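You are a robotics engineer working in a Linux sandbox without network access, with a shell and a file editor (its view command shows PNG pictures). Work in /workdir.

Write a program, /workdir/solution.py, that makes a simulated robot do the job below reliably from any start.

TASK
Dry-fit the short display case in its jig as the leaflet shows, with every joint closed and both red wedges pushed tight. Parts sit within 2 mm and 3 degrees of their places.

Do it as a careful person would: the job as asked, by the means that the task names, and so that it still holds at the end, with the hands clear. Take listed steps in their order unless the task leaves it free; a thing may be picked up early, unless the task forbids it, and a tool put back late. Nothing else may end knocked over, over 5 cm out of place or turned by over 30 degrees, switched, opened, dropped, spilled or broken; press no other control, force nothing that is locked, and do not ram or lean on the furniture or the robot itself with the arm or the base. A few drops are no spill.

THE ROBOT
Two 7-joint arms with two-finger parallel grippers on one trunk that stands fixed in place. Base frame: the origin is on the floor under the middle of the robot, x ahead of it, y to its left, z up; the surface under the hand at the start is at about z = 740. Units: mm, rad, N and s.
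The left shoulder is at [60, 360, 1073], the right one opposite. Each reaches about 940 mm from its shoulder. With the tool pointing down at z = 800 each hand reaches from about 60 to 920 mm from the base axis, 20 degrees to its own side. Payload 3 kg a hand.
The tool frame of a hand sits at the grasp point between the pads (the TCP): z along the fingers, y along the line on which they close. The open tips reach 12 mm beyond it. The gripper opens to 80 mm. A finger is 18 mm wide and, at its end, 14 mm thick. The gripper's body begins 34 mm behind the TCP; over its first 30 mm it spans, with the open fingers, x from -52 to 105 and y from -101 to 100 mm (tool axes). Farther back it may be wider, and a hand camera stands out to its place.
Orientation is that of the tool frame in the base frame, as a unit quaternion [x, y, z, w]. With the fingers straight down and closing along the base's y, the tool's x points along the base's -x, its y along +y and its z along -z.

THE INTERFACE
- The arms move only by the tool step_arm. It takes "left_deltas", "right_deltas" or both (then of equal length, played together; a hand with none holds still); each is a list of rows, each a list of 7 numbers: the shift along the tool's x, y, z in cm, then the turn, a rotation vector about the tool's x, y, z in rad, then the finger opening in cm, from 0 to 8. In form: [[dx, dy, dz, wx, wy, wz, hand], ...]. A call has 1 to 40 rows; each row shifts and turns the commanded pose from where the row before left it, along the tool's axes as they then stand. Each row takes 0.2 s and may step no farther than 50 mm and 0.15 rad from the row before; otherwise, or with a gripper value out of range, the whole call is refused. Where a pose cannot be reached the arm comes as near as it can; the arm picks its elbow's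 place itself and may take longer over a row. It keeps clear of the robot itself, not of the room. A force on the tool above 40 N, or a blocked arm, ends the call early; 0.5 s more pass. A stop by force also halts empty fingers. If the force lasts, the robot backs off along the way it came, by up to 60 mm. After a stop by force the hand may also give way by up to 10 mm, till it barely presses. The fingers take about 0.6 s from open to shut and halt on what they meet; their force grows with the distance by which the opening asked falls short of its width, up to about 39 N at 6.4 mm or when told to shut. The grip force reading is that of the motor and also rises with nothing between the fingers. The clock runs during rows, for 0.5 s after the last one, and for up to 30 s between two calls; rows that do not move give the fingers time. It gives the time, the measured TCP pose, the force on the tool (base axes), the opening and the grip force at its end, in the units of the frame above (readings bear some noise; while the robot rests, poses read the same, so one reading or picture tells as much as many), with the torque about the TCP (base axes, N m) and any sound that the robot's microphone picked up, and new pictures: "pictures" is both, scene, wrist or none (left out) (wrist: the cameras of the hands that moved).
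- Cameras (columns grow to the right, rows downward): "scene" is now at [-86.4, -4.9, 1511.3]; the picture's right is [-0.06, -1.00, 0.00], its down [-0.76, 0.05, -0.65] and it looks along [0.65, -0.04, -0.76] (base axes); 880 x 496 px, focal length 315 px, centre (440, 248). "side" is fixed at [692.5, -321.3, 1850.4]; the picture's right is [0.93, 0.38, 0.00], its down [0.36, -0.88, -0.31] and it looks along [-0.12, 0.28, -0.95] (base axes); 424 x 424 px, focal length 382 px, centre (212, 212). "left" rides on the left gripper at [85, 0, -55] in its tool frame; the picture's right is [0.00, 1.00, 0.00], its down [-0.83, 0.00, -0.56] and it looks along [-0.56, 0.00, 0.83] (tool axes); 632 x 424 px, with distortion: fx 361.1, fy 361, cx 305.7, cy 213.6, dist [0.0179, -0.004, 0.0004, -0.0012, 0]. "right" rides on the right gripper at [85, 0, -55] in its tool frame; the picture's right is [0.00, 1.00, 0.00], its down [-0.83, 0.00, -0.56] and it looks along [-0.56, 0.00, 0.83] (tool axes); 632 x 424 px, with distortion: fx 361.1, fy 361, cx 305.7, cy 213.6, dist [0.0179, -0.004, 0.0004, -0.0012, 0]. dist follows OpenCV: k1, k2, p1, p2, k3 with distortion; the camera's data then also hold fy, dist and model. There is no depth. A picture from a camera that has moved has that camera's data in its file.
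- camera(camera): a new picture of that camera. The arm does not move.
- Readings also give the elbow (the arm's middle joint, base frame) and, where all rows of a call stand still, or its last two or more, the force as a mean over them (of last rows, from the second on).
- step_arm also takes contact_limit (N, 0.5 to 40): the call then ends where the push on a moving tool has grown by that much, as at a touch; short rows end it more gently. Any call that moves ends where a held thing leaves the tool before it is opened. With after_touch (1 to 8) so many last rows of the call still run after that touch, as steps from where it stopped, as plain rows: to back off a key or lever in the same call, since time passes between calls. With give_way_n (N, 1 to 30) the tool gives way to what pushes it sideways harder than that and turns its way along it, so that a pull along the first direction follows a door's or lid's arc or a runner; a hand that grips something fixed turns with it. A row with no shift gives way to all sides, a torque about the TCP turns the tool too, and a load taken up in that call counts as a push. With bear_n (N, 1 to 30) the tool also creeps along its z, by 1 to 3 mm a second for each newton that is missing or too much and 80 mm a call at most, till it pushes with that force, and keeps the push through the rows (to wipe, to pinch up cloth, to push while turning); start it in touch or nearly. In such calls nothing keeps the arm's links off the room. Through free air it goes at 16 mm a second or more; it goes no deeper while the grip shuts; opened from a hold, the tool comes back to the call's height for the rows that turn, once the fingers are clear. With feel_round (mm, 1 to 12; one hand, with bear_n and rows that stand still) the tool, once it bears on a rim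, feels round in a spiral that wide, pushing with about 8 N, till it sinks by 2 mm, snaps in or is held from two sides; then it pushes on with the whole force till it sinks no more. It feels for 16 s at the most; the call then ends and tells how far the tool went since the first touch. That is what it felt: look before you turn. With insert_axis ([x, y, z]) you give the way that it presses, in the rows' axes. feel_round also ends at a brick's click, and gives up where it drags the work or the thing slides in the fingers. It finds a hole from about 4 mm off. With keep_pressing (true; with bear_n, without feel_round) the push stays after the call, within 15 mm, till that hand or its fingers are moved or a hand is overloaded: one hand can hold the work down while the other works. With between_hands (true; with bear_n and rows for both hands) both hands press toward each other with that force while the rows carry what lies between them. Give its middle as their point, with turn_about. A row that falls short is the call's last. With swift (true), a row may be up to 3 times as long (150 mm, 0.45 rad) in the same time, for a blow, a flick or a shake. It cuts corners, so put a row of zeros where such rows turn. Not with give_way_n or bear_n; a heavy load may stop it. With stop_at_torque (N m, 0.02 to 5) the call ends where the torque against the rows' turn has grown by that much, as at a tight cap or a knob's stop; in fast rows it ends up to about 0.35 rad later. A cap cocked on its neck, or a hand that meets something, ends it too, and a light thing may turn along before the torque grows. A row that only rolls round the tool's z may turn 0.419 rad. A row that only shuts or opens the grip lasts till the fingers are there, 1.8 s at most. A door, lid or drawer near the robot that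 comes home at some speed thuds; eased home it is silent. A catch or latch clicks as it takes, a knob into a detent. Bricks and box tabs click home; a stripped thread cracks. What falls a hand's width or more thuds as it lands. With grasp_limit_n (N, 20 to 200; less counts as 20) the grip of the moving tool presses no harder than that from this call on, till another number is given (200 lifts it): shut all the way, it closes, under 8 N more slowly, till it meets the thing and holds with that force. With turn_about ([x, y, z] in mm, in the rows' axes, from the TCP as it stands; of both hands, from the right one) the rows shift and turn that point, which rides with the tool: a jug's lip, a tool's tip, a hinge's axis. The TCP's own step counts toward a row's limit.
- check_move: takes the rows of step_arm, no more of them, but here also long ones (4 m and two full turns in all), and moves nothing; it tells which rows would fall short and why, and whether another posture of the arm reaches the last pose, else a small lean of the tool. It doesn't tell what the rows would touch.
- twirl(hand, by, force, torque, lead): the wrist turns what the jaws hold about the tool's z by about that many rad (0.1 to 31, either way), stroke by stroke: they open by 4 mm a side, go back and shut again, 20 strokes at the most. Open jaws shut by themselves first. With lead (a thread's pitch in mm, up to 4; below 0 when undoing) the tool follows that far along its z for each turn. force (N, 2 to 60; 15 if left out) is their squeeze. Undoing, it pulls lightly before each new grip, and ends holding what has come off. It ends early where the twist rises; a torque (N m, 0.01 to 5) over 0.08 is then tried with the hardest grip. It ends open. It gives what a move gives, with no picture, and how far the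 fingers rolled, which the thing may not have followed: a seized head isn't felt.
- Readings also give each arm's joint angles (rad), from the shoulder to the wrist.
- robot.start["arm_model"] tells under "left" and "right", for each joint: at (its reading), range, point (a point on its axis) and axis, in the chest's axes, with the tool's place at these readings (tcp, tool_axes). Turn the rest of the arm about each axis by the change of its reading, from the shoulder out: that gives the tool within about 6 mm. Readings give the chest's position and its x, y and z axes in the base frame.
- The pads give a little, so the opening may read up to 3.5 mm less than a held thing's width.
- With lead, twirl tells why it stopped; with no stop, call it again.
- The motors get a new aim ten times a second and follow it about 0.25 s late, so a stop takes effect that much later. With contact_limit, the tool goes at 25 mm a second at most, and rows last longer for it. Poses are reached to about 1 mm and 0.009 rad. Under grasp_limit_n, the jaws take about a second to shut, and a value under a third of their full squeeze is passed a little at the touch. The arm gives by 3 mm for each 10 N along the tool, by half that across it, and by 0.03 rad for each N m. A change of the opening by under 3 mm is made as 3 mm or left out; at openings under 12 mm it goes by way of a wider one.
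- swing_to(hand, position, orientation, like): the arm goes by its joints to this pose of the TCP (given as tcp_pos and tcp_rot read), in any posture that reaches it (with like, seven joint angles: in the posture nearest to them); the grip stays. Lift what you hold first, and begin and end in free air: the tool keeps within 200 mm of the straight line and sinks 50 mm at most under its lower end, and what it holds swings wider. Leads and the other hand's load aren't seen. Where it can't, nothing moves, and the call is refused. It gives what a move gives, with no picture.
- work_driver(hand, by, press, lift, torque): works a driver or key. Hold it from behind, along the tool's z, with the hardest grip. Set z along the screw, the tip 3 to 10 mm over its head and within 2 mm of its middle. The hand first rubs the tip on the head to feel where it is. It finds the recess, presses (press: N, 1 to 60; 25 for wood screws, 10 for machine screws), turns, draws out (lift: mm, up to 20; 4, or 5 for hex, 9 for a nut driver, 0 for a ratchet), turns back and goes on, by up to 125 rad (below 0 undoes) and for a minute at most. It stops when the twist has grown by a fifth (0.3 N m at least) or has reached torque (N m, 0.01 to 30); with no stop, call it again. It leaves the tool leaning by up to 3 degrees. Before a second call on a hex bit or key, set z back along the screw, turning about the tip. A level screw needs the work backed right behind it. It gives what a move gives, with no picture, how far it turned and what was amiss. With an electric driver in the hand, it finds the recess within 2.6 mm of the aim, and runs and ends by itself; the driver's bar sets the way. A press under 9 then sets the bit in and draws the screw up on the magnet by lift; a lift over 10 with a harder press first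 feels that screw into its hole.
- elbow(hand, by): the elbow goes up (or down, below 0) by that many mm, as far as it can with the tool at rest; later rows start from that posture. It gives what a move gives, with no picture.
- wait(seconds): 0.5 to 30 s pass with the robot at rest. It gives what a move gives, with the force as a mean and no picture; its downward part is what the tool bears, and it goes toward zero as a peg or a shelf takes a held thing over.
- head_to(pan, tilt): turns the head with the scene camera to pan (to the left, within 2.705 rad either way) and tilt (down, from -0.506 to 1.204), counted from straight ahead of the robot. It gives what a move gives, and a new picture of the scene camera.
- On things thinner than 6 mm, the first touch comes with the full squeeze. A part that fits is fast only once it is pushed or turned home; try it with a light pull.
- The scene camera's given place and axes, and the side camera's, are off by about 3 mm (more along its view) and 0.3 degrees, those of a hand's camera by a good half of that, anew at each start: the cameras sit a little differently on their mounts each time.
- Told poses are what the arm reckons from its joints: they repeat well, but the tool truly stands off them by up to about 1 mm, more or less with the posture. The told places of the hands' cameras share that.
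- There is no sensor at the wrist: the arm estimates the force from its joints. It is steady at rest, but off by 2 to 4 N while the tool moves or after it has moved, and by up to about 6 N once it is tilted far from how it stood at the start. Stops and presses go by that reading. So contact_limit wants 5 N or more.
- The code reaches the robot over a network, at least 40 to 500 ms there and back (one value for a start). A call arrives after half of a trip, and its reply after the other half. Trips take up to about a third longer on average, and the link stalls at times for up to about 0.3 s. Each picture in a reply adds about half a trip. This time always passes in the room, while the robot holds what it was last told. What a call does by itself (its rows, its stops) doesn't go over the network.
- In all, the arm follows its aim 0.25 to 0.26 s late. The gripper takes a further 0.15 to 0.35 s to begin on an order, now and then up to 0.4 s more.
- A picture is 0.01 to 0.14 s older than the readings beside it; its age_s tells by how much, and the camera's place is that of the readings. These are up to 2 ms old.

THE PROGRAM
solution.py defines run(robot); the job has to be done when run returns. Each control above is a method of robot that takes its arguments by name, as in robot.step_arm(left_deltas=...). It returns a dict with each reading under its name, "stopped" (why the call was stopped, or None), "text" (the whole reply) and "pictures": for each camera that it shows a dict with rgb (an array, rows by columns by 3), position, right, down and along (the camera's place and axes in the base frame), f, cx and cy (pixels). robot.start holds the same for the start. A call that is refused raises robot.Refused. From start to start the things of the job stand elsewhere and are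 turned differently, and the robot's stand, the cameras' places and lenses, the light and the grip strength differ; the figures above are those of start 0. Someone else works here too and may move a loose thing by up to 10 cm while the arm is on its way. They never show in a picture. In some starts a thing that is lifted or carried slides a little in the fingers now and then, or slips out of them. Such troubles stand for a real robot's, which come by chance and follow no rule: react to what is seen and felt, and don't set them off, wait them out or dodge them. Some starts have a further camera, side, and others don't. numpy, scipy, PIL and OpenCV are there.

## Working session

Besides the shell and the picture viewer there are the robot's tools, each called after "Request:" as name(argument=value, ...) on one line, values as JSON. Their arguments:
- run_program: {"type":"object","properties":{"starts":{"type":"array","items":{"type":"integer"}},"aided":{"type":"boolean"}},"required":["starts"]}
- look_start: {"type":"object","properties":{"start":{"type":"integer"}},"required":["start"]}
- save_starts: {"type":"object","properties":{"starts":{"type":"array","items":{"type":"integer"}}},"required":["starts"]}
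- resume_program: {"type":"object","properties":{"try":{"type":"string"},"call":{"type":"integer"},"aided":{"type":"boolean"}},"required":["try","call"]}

Start 0 reads:
t: 0.0
left_tcp_pos: [656.8, 174.2, 1085.3]
left_tcp_rot: [0.0, 1.0, 0.0, 0.0]
left_wrist_force: [0.0, 0.0, 0.0]
left_moment: [0.0, 0.0, 0.0]
left_gripper_width: 80.1
left_gripper_force: 0.1
left_joint angles: [0.234, 0.225, 0.077, 1.738, -0.019, 1.18, 0.314]
left_elbow: [204.8, 318.9, 1362.9]
right_tcp_pos: [489.0, -291.4, 1061.1]
right_tcp_rot: [0.001, 1.0, 0.001, 0.0]
right_wrist_force: [0.0, 0.0, 0.0]
right_moment: [0.0, 0.0, 0.0]
right_gripper_width: 80.1
right_gripper_force: 0.1
right_joint angles: [0.072, -0.33, 0.082, 2.45, 0.033, 1.021, 0.134]
right_elbow: [34.9, -355.0, 1399.0]
chest position: [0.1, 0.0, 1073.1]
chest axes: [[1.0, 0.0, 0.0], [0.0, 1.0, 0.0], [0.0, 0.0, 1.0]]
head pan, tilt: [-0.065, 0.859]
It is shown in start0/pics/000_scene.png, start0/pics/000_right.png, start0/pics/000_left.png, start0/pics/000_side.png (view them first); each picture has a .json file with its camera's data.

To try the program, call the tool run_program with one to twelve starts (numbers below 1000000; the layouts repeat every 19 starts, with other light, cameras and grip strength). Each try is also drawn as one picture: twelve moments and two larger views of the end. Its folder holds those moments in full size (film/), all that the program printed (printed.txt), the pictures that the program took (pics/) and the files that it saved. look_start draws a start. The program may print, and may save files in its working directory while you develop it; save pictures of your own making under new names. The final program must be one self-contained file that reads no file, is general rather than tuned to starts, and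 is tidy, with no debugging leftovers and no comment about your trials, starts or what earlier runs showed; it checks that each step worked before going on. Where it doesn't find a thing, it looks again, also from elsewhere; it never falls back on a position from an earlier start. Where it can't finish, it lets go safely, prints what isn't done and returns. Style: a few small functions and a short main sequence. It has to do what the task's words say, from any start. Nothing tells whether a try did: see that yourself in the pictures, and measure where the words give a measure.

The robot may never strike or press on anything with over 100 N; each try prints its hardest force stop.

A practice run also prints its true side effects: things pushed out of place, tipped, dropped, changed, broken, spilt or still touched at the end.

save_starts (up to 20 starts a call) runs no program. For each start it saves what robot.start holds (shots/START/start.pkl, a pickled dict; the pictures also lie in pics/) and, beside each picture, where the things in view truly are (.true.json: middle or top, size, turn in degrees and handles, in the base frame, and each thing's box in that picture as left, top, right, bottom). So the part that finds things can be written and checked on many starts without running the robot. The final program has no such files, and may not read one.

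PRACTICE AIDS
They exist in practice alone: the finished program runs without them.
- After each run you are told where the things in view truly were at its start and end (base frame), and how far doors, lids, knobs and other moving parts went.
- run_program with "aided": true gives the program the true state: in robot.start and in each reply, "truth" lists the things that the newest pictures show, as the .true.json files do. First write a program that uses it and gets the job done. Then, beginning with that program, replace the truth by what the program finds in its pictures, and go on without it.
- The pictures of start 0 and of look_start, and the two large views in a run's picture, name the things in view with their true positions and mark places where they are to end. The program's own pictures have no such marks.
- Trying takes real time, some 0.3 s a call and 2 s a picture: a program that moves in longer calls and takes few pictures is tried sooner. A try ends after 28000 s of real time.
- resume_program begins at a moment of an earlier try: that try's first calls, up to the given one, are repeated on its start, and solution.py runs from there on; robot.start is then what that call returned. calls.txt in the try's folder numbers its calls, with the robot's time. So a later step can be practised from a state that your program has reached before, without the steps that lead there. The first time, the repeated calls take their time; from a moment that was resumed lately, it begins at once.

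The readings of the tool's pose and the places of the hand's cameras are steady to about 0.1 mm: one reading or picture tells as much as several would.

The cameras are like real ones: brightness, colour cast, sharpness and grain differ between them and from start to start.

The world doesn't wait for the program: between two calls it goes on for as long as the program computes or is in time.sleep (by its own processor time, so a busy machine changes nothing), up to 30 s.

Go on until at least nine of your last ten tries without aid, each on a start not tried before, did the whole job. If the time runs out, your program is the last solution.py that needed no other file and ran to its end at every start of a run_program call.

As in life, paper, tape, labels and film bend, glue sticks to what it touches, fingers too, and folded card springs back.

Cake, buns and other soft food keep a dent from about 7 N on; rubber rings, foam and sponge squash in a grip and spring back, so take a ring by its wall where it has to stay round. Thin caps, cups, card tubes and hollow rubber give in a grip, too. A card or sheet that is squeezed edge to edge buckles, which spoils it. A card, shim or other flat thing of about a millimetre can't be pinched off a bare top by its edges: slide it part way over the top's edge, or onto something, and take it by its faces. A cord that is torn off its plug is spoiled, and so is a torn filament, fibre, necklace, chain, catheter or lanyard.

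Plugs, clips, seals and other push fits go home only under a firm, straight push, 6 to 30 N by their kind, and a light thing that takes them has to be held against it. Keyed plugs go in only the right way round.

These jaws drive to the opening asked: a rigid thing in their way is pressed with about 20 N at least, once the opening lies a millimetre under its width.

```bash
cd /workdir; ls -laR . | head -50; for f in start0/pics/*.json; do echo $f; cat $f; echo; done; nproc; python3 -c "import cv2, scipy, numpy; print(cv2.__version__, scipy.__version__, numpy.__version__)"
```

```text
.:
total 16
drwxr-xr-x  4 agent agent 4096 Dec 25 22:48 .
drwxr-xr-x 22 root  root  4096 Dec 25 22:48 ..
drwxr-xr-x  2 agent agent 4096 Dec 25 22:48 pics
drwxr-xr-x  3 agent agent 4096 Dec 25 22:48 start0

./pics:
total 8
drwxr-xr-x 2 agent agent 4096 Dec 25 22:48 .
drwxr-xr-x 4 agent agent 4096 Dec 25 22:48 ..

./start0:
total 12
drwxr-xr-x 3 agent agent 4096 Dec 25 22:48 .
drwxr-xr-x 4 agent agent 4096 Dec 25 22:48 ..
drwxr-xr-x 2 agent agent 4096 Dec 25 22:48 pics

./start0/pics:
total 1560
drwxr-xr-x 2 agent agent   4096 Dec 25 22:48 .
drwxr-xr-x 3 agent agent   4096 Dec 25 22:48 ..
-rw-r--r-- 1 agent agent    269 Jan  1  1970 000_left.json
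-rw-r--r-- 1 agent agent 359552 Jan  1  1970 000_left.png
-rw-r--r-- 1 agent agent    271 Jan  1  1970 000_right.json
-rw-r--r-- 1 agent agent 323753 Jan  1  1970 000_right.png
-rw-r--r-- 1 agent agent    195 Jan  1  1970 000_scene.json
-rw-r--r-- 1 agent agent 577745 Jan  1  1970 000_scene.png
-rw-r--r-- 1 agent agent    195 Jan  1  1970 000_side.json
-rw-r--r-- 1 agent agent 299482 Jan  1  1970 000_side.png
start0/pics/000_left.json
{"position": [572.2, 174.5, 1139.8], "right": [-0.0, 1.0, 0.0006], "down": [0.8275, -0.0004, 0.5615], "along": [0.5615, 0.0006, -0.8275], "f": 361.1, "cx": 305.7, "cy": 213.6, "fy": 361.0, "dist": [0.0179, -0.004, 0.0004, -0.0012, 0], "model": "radial", "age_s": 0.079}
start0/pics/000_right.json
{"position": [403.9, -290.4, 1116.7], "right": [0.0014, 1.0, 0.0015], "down": [0.8273, -0.002, 0.5617], "along": [0.5617, 0.0004, -0.8273], "f": 361.1, "cx": 305.7, "cy": 213.6, "fy": 361.0, "dist": [0.0179, -0.004, 0.0004, -0.0012, 0], "model": "radial", "age_s": 0.074}
start0/pics/000_scene.json
{"position": [-86.4, -4.9, 1511.3], "right": [-0.0638, -0.998, 0.0], "down": [-0.7552, 0.0483, -0.6537], "along": [0.6523, -0.0417, -0.7568], "f": 315.2, "cx": 440.0, "cy": 248.0, "age_s": 0.076}
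start0/pics/000_side.json
{"position": [692.5, -321.3, 1850.4], "right": [0.9255, 0.3788, 0.0], "down": [0.3607, -0.8812, -0.3056], "along": [-0.1158, 0.2828, -0.9522], "f": 381.9, "cx": 212.0, "cy": 212.0, "age_s": 0.08}
2
4.12.0 1.16.1 2.3.5
```

View /workdir/start0/pics/000_scene.png

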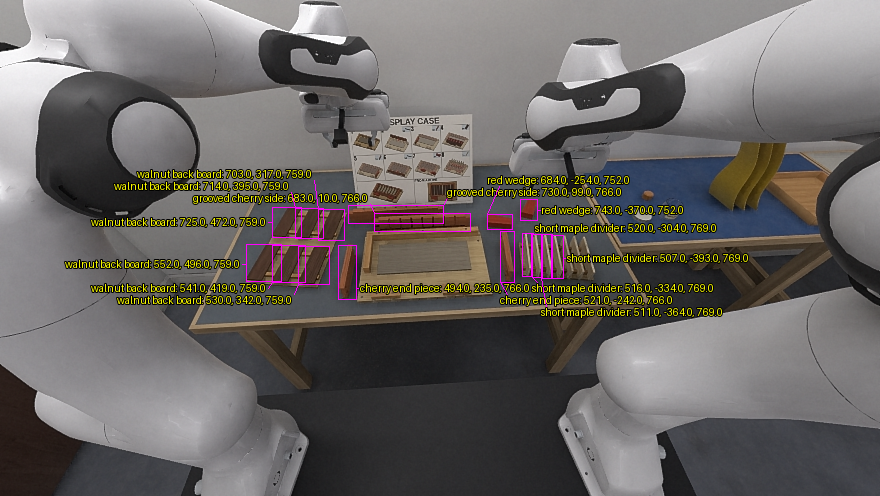

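View /workdir/start0/pics/000_right.png

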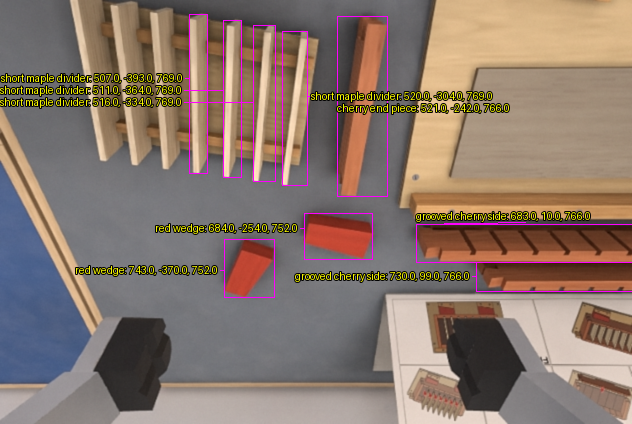

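View /workdir/start0/pics/000_left.png

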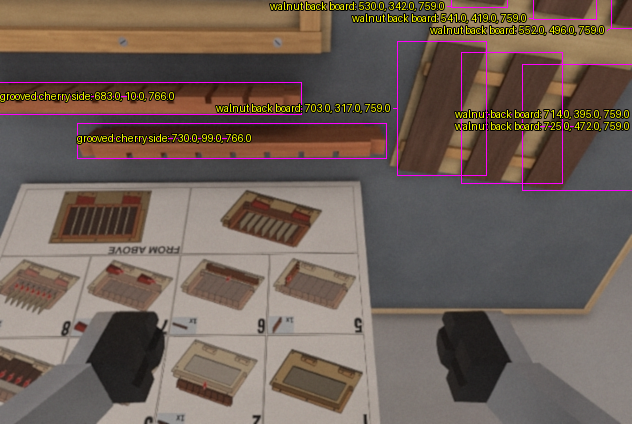

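View /workdir/start0/pics/000_side.png

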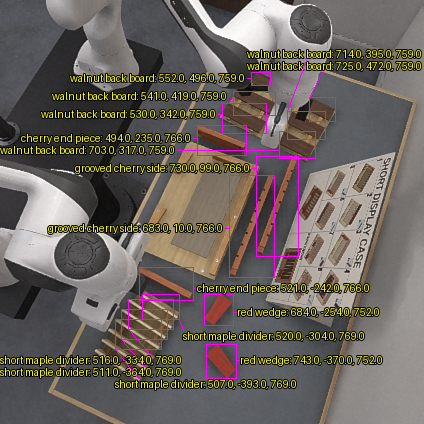

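Request:
save_starts(starts=[0,1,2,3,4,5,6,7,8,9,10,11,12,13,14,15,16,17,18])

```text
shots/0: start.pkl, pics/000_scene.true.json, pics/000_right.true.json, pics/000_left.true.json, pics/000_side.true.json
shots/1: start.pkl, pics/000_scene.true.json, pics/000_right.true.json, pics/000_left.true.json, pics/000_side.true.json
shots/2: start.pkl, pics/000_scene.true.json, pics/000_right.true.json, pics/000_left.true.json, pics/000_side.true.json
shots/3: start.pkl, pics/000_scene.true.json, pics/000_right.true.json, pics/000_left.true.json, pics/000_side.true.json
shots/4: start.pkl, pics/000_scene.true.json, pics/000_right.true.json, pics/000_left.true.json, pics/000_side.true.json
shots/5: start.pkl, pics/000_scene.true.json, pics/000_right.true.json, pics/000_left.true.json, pics/000_side.true.json
shots/6: start.pkl, pics/000_scene.true.json, pics/000_right.true.json, pics/000_left.true.json, pics/000_side.true.json
shots/7: start.pkl, pics/000_scene.true.json, pics/000_right.true.json, pics/000_left.true.json, pics/000_side.true.json
shots/8: start.pkl, pics/000_scene.true.json, pics/000_right.true.json, pics/000_left.true.json, pics/000_side.true.json
shots/9: start.pkl, pics/000_scene.true.json, pics/000_right.true.json, pics/000_left.true.json, pics/000_side.true.json
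shots/10: start.pkl, pics/000_scene.true.json, pics/000_right.true.json, pics/000_left.true.json, pics/000_side.true.json
shots/11: start.pkl, pics/000_scene.true.json, pics/000_right.true.json, pics/000_left.true.json, pics/000_side.true.json
shots/12: start.pkl, pics/000_scene.true.json, pics/000_right.true.json, pics/000_left.true.json, pics/000_side.true.json
shots/13: start.pkl, pics/000_scene.true.json, pics/000_right.true.json, pics/000_left.true.json, pics/000_side.true.json
shots/14: start.pkl, pics/000_scene.true.json, pics/000_right.true.json, pics/000_left.true.json, pics/000_side.true.json
shots/15: start.pkl, pics/000_scene.true.json, pics/000_right.true.json, pics/000_left.true.json, pics/000_side.true.json
shots/16: start.pkl, pics/000_scene.true.json, pics/000_right.true.json, pics/000_left.true.json, pics/000_side.true.json
shots/17: start.pkl, pics/000_scene.true.json, pics/000_right.true.json, pics/000_left.true.json, pics/000_side.true.json
shots/18: start.pkl, pics/000_scene.true.json, pics/000_right.true.json, pics/000_left.true.json, pics/000_side.true.json
```

```bash
cd /workdir; ls shots/0 shots/0/pics; for f in shots/0/pics/*.true.json; do echo $f; cat $f; echo; done; python3 -c "
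import pickle
d=pickle.load(open('shots/0/start.pkl','rb'))
for k,v in d.items():
    if k!='pictures': print(k, v)
for k,v in d['pictures'].items(): print(k, {a:b for a,b in v.items() if a!='rgb'})
"
```

```text
shots/0:
pics
start.pkl

shots/0/pics:
000_left.json
000_left.png
000_left.true.json
000_right.json
000_right.png
000_right.true.json
000_scene.json
000_scene.png
000_scene.true.json
000_side.json
000_side.png
000_side.true.json
shots/0/pics/000_left.true.json
{"time_s": 0.0, "things": [{"name": "grooved cherry side", "centre": [683.0, 10.0, 766.0], "size": [320.0, 16.0, 52.0], "yaw": -90.0, "tilt": 0, "foot_top_z": [740.0, 792.0], "box": [-26, 82, 301, 114]}, {"name": "grooved cherry side", "centre": [730.0, 99.0, 766.0], "size": [320.0, 16.0, 52.0], "yaw": 91.0, "tilt": 0, "foot_top_z": [740.0, 792.0], "box": [77, 123, 386, 158]}, {"name": "cherry end piece", "centre": [494.0, 235.0, 766.0], "size": [16.0, 160.0, 52.0], "yaw": 88.0, "tilt": 0, "foot_top_z": [740.0, 792.0]}, {"name": "red wedge", "centre": [684.0, -254.0, 752.0], "size": [80.0, 42.0, 24.0], "yaw": 79.0, "tilt": 0, "foot_top_z": [740.0, 764.0]}, {"name": "cherry end piece", "centre": [521.0, -242.0, 766.0], "size": [16.0, 160.0, 52.0], "yaw": -95.0, "tilt": 0, "foot_top_z": [740.0, 792.0]}, {"name": "red wedge", "centre": [743.0, -370.0, 752.0], "size": [80.0, 42.0, 24.0], "yaw": 157.0, "tilt": 0, "foot_top_z": [740.0, 764.0]}, {"name": "walnut back board", "centre": [552.0, 496.0, 759.0], "size": [48.0, 139.0, 6.0], "yaw": -98.0, "tilt": 0, "foot_top_z": [756.0, 761.0], "box": [611, -6, 635, 28]}, {"name": "walnut back board", "centre": [541.0, 419.0, 759.0], "size": [48.0, 139.0, 6.0], "yaw": -98.0, "tilt": 0, "foot_top_z": [756.0, 761.0], "box": [533, -6, 596, 19]}, {"name": "walnut back board",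 "centre": [530.0, 342.0, 759.0], "size": [48.0, 139.0, 6.0], "yaw": -98.0, "tilt": 0, "foot_top_z": [756.0, 761.0], "box": [451, -5, 507, 7]}, {"name": "walnut back board", "centre": [725.0, 472.0, 759.0], "size": [48.0, 139.0, 6.0], "yaw": -98.0, "tilt": 0, "foot_top_z": [756.0, 761.0], "box": [522, 64, 635, 190]}, {"name": "walnut back board", "centre": [714.0, 395.0, 759.0], "size": [48.0, 139.0, 6.0], "yaw": -98.0, "tilt": 0, "foot_top_z": [756.0, 761.0], "box": [461, 52, 562, 183]}, {"name": "walnut back board", "centre": [703.0, 317.0, 759.0], "size": [48.0, 139.0, 6.0], "yaw": -98.0, "tilt": 0, "foot_top_z": [756.0, 761.0], "box": [397, 41, 486, 175]}, {"name": "short maple divider", "centre": [520.0, -304.0, 769.0], "size": [6.0, 139.0, 40.0], "yaw": -99.0, "tilt": 0, "foot_top_z": [749.0, 789.0]}, {"name": "short maple divider", "centre": [516.0, -334.0, 769.0], "size": [6.0, 139.0, 40.0], "yaw": -99.0, "tilt": 0, "foot_top_z": [749.0, 789.0]}, {"name": "short maple divider", "centre": [511.0, -364.0, 769.0], "size": [6.0, 139.0, 40.0], "yaw": -99.0, "tilt": 0, "foot_top_z": [749.0, 789.0]}, {"name": "short maple divider", "centre": [507.0, -393.0, 769.0], "size": [6.0, 139.0, 40.0], "yaw": -99.0, "tilt": 0, "foot_top_z": [749.0, 789.0]}]}
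shots/0/pics/000_right.true.json
{"time_s": 0.0, "things": [{"name": "grooved cherry side", "centre": [683.0, 10.0, 766.0], "size": [320.0, 16.0, 52.0], "yaw": -90.0, "tilt": 0, "foot_top_z": [740.0, 792.0], "box": [416, 224, 635, 262]}, {"name": "grooved cherry side", "centre": [730.0, 99.0, 766.0], "size": [320.0, 16.0, 52.0], "yaw": 91.0, "tilt": 0, "foot_top_z": [740.0, 792.0], "box": [476, 262, 635, 291]}, {"name": "cherry end piece", "centre": [494.0, 235.0, 766.0], "size": [16.0, 160.0, 52.0], "yaw": 88.0, "tilt": 0, "foot_top_z": [740.0, 792.0]}, {"name": "red wedge", "centre": [684.0, -254.0, 752.0], "size": [80.0, 42.0, 24.0], "yaw": 79.0, "tilt": 0, "foot_top_z": [740.0, 764.0], "box": [304, 213, 372, 259]}, {"name": "cherry end piece", "centre": [521.0, -242.0, 766.0], "size": [16.0, 160.0, 52.0], "yaw": -95.0, "tilt": 0, "foot_top_z": [740.0, 792.0], "box": [337, 16, 387, 196]}, {"name": "red wedge", "centre": [743.0, -370.0, 752.0], "size": [80.0, 42.0, 24.0], "yaw": 157.0, "tilt": 0, "foot_top_z": [740.0, 764.0], "box": [224, 239, 274, 297]}, {"name": "walnut back board", "centre": [552.0, 496.0, 759.0], "size": [48.0, 139.0, 6.0], "yaw": -98.0, "tilt": 0, "foot_top_z": [756.0, 761.0]}, {"name": "walnut back board", "centre": [541.0, 419.0, 759.0], "size": [48.0, 139.0, 6.0], "yaw": -98.0, "tilt": 0, "foot_top_z": [756.0, 761.0]}, {"name": "walnut back board", "centre": [530.0, 342.0, 759.0], "size": [48.0, 139.0, 6.0], "yaw": -98.0, "tilt": 0, "foot_top_z": [756.0, 761.0]}, {"name": "walnut back board", "centre": [725.0, 472.0, 759.0], "size": [48.0, 139.0, 6.0], "yaw": -98.0, "tilt": 0, "foot_top_z": [756.0, 761.0]}, {"name": "walnut back board", "centre": [714.0, 395.0, 759.0], "size": [48.0, 139.0, 6.0], "yaw": -98.0, "tilt": 0, "foot_top_z": [756.0, 761.0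]}, {"name": "walnut back board", "centre": [703.0, 317.0, 759.0], "size": [48.0, 139.0, 6.0], "yaw": -98.0, "tilt": 0, "foot_top_z": [756.0, 761.0]}, {"name": "short maple divider", "centre": [520.0, -304.0, 769.0], "size": [6.0, 139.0, 40.0], "yaw": -99.0, "tilt": 0, "foot_top_z": [749.0, 789.0], "box": [282, 31, 307, 185]}, {"name": "short maple divider", "centre": [516.0, -334.0, 769.0], "size": [6.0, 139.0, 40.0], "yaw": -99.0, "tilt": 0, "foot_top_z": [749.0, 789.0], "box": [253, 25, 275, 181]}, {"name": "short maple divider", "centre": [511.0, -364.0, 769.0], "size": [6.0, 139.0, 40.0], "yaw": -99.0, "tilt": 0, "foot_top_z": [749.0, 789.0], "box": [223, 20, 241, 177]}, {"name": "short maple divider", "centre": [507.0, -393.0, 769.0], "size": [6.0, 139.0, 40.0], "yaw": -99.0, "tilt": 0, "foot_top_z": [749.0, 789.0], "box": [189, 14, 207, 173]}]}
shots/0/pics/000_scene.true.json
{"time_s": 0.0, "things": [{"name": "grooved cherry side", "centre": [683.0, 10.0, 766.0], "size": [320.0, 16.0, 52.0], "yaw": -90.0, "tilt": 0, "foot_top_z": [740.0, 792.0], "box": [374, 213, 470, 231]}, {"name": "grooved cherry side", "centre": [730.0, 99.0, 766.0], "size": [320.0, 16.0, 52.0], "yaw": 91.0, "tilt": 0, "foot_top_z": [740.0, 792.0], "box": [348, 205, 443, 223]}, {"name": "cherry end piece", "centre": [494.0, 235.0, 766.0], "size": [16.0, 160.0, 52.0], "yaw": 88.0, "tilt": 0, "foot_top_z": [740.0, 792.0], "box": [338, 245, 356, 299]}, {"name": "red wedge", "centre": [684.0, -254.0, 752.0], "size": [80.0, 42.0, 24.0], "yaw": 79.0, "tilt": 0, "foot_top_z": [740.0, 764.0], "box": [487, 214, 512, 229]}, {"name": "cherry end piece", "centre": [521.0, -242.0, 766.0], "size": [16.0, 160.0, 52.0], "yaw": -95.0, "tilt": 0, "foot_top_z": [740.0, 792.0], "box": [500, 231, 514, 282]}, {"name":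 "red wedge", "centre": [743.0, -370.0, 752.0], "size": [80.0, 42.0, 24.0], "yaw": 157.0, "tilt": 0, "foot_top_z": [740.0, 764.0], "box": [520, 199, 537, 220]}, {"name": "walnut back board", "centre": [552.0, 496.0, 759.0], "size": [48.0, 139.0, 6.0], "yaw": -98.0, "tilt": 0, "foot_top_z": [756.0, 761.0], "box": [246, 244, 281, 281]}, {"name": "walnut back board", "centre": [541.0, 419.0, 759.0], "size": [48.0, 139.0, 6.0], "yaw": -98.0, "tilt": 0, "foot_top_z": [756.0, 761.0], "box": [272, 245, 305, 282]}, {"name": "walnut back board", "centre": [530.0, 342.0, 759.0], "size": [48.0, 139.0, 6.0], "yaw": -98.0, "tilt": 0, "foot_top_z": [756.0, 761.0], "box": [298, 246, 329, 284]}, {"name": "walnut back board", "centre": [725.0, 472.0, 759.0], "size": [48.0, 139.0, 6.0], "yaw": -98.0, "tilt": 0, "foot_top_z": [756.0, 761.0], "box": [272, 207, 301, 237]}, {"name": "walnut back board", "centre": [714.0, 395.0, 759.0], "size": [48.0, 139.0, 6.0], "yaw": -98.0, "tilt": 0, "foot_top_z": [756.0, 761.0], "box": [295, 208, 323, 238]}, {"name": "walnut back board", "centre": [703.0, 317.0, 759.0], "size": [48.0, 139.0, 6.0], "yaw": -98.0, "tilt": 0, "foot_top_z": [756.0, 761.0], "box": [318, 209, 344, 240]}, {"name": "short maple divider", "centre": [520.0, -304.0, 769.0], "size": [6.0, 139.0, 40.0], "yaw": -99.0, "tilt": 0, "foot_top_z": [749.0, 789.0], "box": [522, 233, 531, 276]}, {"name": "short maple divider", "centre": [516.0, -334.0, 769.0], "size": [6.0, 139.0, 40.0], "yaw": -99.0, "tilt": 0, "foot_top_z": [749.0, 789.0], "box": [532, 234, 542, 277]}, {"name": "short maple divider", "centre": [511.0, -364.0, 769.0], "size": [6.0, 139.0, 40.0], "yaw": -99.0, "tilt": 0, "foot_top_z": [749.0, 789.0], "box": [541, 234, 552, 278]}, {"name": "short maple divider", "centre": [507.0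, -393.0, 769.0], "size": [6.0, 139.0, 40.0], "yaw": -99.0, "tilt": 0, "foot_top_z": [749.0, 789.0], "box": [551, 235, 563, 278]}]}
shots/0/pics/000_side.true.json
{"time_s": 0.0, "things": [{"name": "grooved cherry side", "centre": [683.0, 10.0, 766.0], "size": [320.0, 16.0, 52.0], "yaw": -90.0, "tilt": 0, "foot_top_z": [740.0, 792.0], "box": [229, 175, 274, 277]}, {"name": "grooved cherry side", "centre": [730.0, 99.0, 766.0], "size": [320.0, 16.0, 52.0], "yaw": 91.0, "tilt": 0, "foot_top_z": [740.0, 792.0], "box": [256, 156, 298, 256]}, {"name": "cherry end piece", "centre": [494.0, 235.0, 766.0], "size": [16.0, 160.0, 52.0], "yaw": 88.0, "tilt": 0, "foot_top_z": [740.0, 792.0], "box": [197, 125, 246, 155]}, {"name": "red wedge", "centre": [684.0, -254.0, 752.0], "size": [80.0, 42.0, 24.0], "yaw": 79.0, "tilt": 0, "foot_top_z": [740.0, 764.0], "box": [204, 294, 233, 325]}, {"name": "cherry end piece", "centre": [521.0, -242.0, 766.0], "size": [16.0, 160.0, 52.0], "yaw": -95.0, "tilt": 0, "foot_top_z": [740.0, 792.0], "box": [139, 267, 193, 300]}, {"name": "red wedge", "centre": [743.0, -370.0, 752.0], "size": [80.0, 42.0, 24.0], "yaw": 157.0, "tilt": 0, "foot_top_z": [740.0, 764.0], "box": [206, 344, 236, 378]}, {"name": "walnut back board", "centre": [552.0, 496.0, 759.0], "size": [48.0, 139.0, 6.0], "yaw": -98.0, "tilt": 0, "foot_top_z": [756.0, 761.0], "box": [251, 72, 270, 85]}, {"name": "walnut back board", "centre": [541.0, 419.0, 759.0], "size": [48.0, 139.0, 6.0], "yaw": -98.0, "tilt": 0, "foot_top_z": [756.0, 761.0], "box": [233, 91, 275, 115]}, {"name": "walnut back board", "centre": [530.0, 342.0, 759.0], "size": [48.0, 139.0, 6.0], "yaw": -98.0, "tilt": 0, "foot_top_z": [756.0, 761.0], "box": [222, 103, 266, 133]}, {"name": "walnut back board", "centre": [725.0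, 472.0, 759.0], "size": [48.0, 139.0, 6.0], "yaw": -98.0, "tilt": 0, "foot_top_z": [756.0, 761.0], "box": [309, 97, 335, 121]}, {"name": "walnut back board", "centre": [714.0, 395.0, 759.0], "size": [48.0, 139.0, 6.0], "yaw": -98.0, "tilt": 0, "foot_top_z": [756.0, 761.0], "box": [287, 111, 325, 139]}, {"name": "walnut back board", "centre": [703.0, 317.0, 759.0], "size": [48.0, 139.0, 6.0], "yaw": -98.0, "tilt": 0, "foot_top_z": [756.0, 761.0], "box": [279, 131, 315, 158]}, {"name": "short maple divider", "centre": [520.0, -304.0, 769.0], "size": [6.0, 139.0, 40.0], "yaw": -99.0, "tilt": 0, "foot_top_z": [749.0, 789.0], "box": [142, 294, 179, 319]}, {"name": "short maple divider", "centre": [516.0, -334.0, 769.0], "size": [6.0, 139.0, 40.0], "yaw": -99.0, "tilt": 0, "foot_top_z": [749.0, 789.0], "box": [128, 299, 173, 329]}, {"name": "short maple divider", "centre": [511.0, -364.0, 769.0], "size": [6.0, 139.0, 40.0], "yaw": -99.0, "tilt": 0, "foot_top_z": [749.0, 789.0], "box": [121, 309, 167, 339]}, {"name": "short maple divider", "centre": [507.0, -393.0, 769.0], "size": [6.0, 139.0, 40.0], "yaw": -99.0, "tilt": 0, "foot_top_z": [749.0, 789.0], "box": [115, 319, 161, 349]}]}
stopped None
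text t: 0.0
left_tcp_pos: [656.8, 174.2, 1085.3]
left_tcp_rot: [0.0, 1.0, 0.0, 0.0]
left_wrist_force: [0.0, 0.0, 0.0]
left_moment: [0.0, 0.0, 0.0]
left_gripper_width: 80.1
left_gripper_force: 0.1
left_joint angles: [0.234, 0.225, 0.077, 1.738, -0.019, 1.18, 0.314]
left_elbow: [204.8, 318.9, 1362.9]
right_tcp_pos: [489.0, -291.4, 1061.1]
right_tcp_rot: [0.001, 1.0, 0.001, 0.0]
right_wrist_force: [0.0, 0.0, 0.0]
right_moment: [0.0, 0.0, 0.0]
right_gripper_width: 80.1
right_gripper_force: 0.1
right_joint angles: [0.072, -0.33, 0.082, 2.45, 0.033, 1.021, 0.134]
right_elbow: [34.9, -355.0, 1399.0]
chest position: [0.1, 0.0, 1073.1]
chest axes: [[1.0, 0.0, 0.0], [0.0, 1.0, 0.0], [0.0, 0.0, 1.0]]
head pan, tilt: [-0.065, 0.859]
t 0.0
left_tcp_pos [656.8, 174.2, 1085.3]
left_tcp_rot [0.0, 1.0, 0.0, 0.0]
left_wrist_force [0.0, 0.0, 0.0]
left_moment [0.0, 0.0, 0.0]
left_gripper_width 80.1
left_gripper_force 0.1
left_joint angles [0.234, 0.225, 0.077, 1.738, -0.019, 1.18, 0.314]
left_elbow [204.8, 318.9, 1362.9]
right_tcp_pos [489.0, -291.4, 1061.1]
right_tcp_rot [0.001, 1.0, 0.001, 0.0]
right_wrist_force [0.0, 0.0, 0.0]
right_moment [0.0, 0.0, 0.0]
right_gripper_width 80.1
right_gripper_force 0.1
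right_joint angles [0.072, -0.33, 0.082, 2.45, 0.033, 1.021, 0.134]
right_elbow [34.9, -355.0, 1399.0]
chest position [0.1, 0.0, 1073.1]
chest axes [[1.0, 0.0, 0.0], [0.0, 1.0, 0.0], [0.0, 0.0, 1.0]]
head pan, tilt [-0.065, 0.859]
arm_model {'left': {'at': [0.23318, 0.22497, 0.07592, 1.738, -0.0185, 1.17897, 0.31416], 'range': [[-2.86234, 2.86234], [-1.72788, 1.72788], [-2.86234, 2.86234], [0.10472, 3.03687], [-2.86234, 2.86234], [-0.57596, 3.12414], [-3.64774, 2.07694]], 'point': [[60.0, 360.0, 0.0], [60.0, 360.0, 0.0], [128.6, 343.7, 308.0], [205.2, 319.1, 289.7], [573.2, 201.2, 219.4], [573.2, 201.2, 219.4], [656.9, 174.0, 112.4]], 'axis': [[0.0, 0.0, -1.0], [0.231, 0.973, 0.0], [-0.2171, 0.0515, -0.9748], [0.3023, 0.9531, -0.0169], [-0.8791, 0.2856, 0.3816], [0.309, 0.9511, 0.0002], [-0.0003, -0.0001, 1.0]], 'slides': [False, False, False, False, False, False, False], 'tcp': [656.9, 174.0, 12.4], 'tool_axes': [[-1.0, 0.0, -0.0003], [0.0, 1.0, 0.0001], [0.0003, 0.0001, -1.0]]}, 'right': {'at': [0.07226, -0.33039, 0.08168, 2.45044, 0.03229, 1.02032, 0.13404], 'range': [[-2.86234, 2.86234], [-1.72788, 1.72788], [-2.86234, 2.86234], [0.10472, 3.03687], [-2.86234, 2.86234], [-0.57596, 3.12414], [-3.64774, 2.07694]], 'point': [[60.0, -360.0, 0.0], [60.0, -360.0, 0.0], [-42.3, -367.4, 298.9], [34.8, -355.1, 325.6], [401.7, -303.3, 195.2], [401.7, -303.3, 195.2], [488.9, -291.5, 88.2]], 'axis': [[0.0, 0.0, 1.0], [-0.0722, 0.9974, 0.0], [-0.3236, -0.0234, 0.9459], [-0.1489, 0.9885, -0.0265], [0.845, 0.1133, -0.5227], [-0.1322, 0.9912, 0.0011], [0.0004, 0.0012, -1.0]], 'slides': [False, False, False, False, False, False, False], 'tcp': [489.0, -291.4, -11.8], 'tool_axes': [[-1.0, 0.0013, -0.0003], [0.0013, 1.0, 0.0012], [0.0004, 0.0012, -1.0]]}}
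scene {'position': array([ -86.4,   -4.9, 1511.3]), 'right': array([-0.0638, -0.998 ,  0.    ]), 'down': array([-0.7552,  0.0483, -0.6537]), 'along': array([ 0.6523, -0.0417, -0.7568]), 'f': 315.2, 'cx': 440.0, 'cy': 248.0, 'age_s': 0.076}
right {'position': array([ 403.9, -290.4, 1116.7]), 'right': array([0.0014, 1.    , 0.0015]), 'down': array([ 0.8273, -0.002 ,  0.5617]), 'along': array([ 5.617e-01,  4.000e-04, -8.273e-01]), 'f': 361.1, 'cx': 305.7, 'cy': 213.6, 'fy': 361.0, 'dist': array([ 0.0179, -0.004 ,  0.0004, -0.0012,  0.    ]), 'model': 'radial', 'age_s': 0.074}
left {'position': array([ 572.2,  174.5, 1139.8]), 'right': array([-0.e+00,  1.e+00,  6.e-04]), 'down': array([ 8.275e-01, -4.000e-04,  5.615e-01]), 'along': array([ 5.615e-01,  6.000e-04, -8.275e-01]), 'f': 361.1, 'cx': 305.7, 'cy': 213.6, 'fy': 361.0, 'dist': array([ 0.0179, -0.004 ,  0.0004, -0.0012,  0.    ]), 'model': 'radial', 'age_s': 0.079}
side {'position': array([ 692.5, -321.3, 1850.4]), 'right': array([0.9255, 0.3788, 0.    ]), 'down': array([ 0.3607, -0.8812, -0.3056]), 'along': array([-0.1158,  0.2828, -0.9522]), 'f': 381.9, 'cx': 212.0, 'cy': 212.0, 'age_s': 0.08}
```

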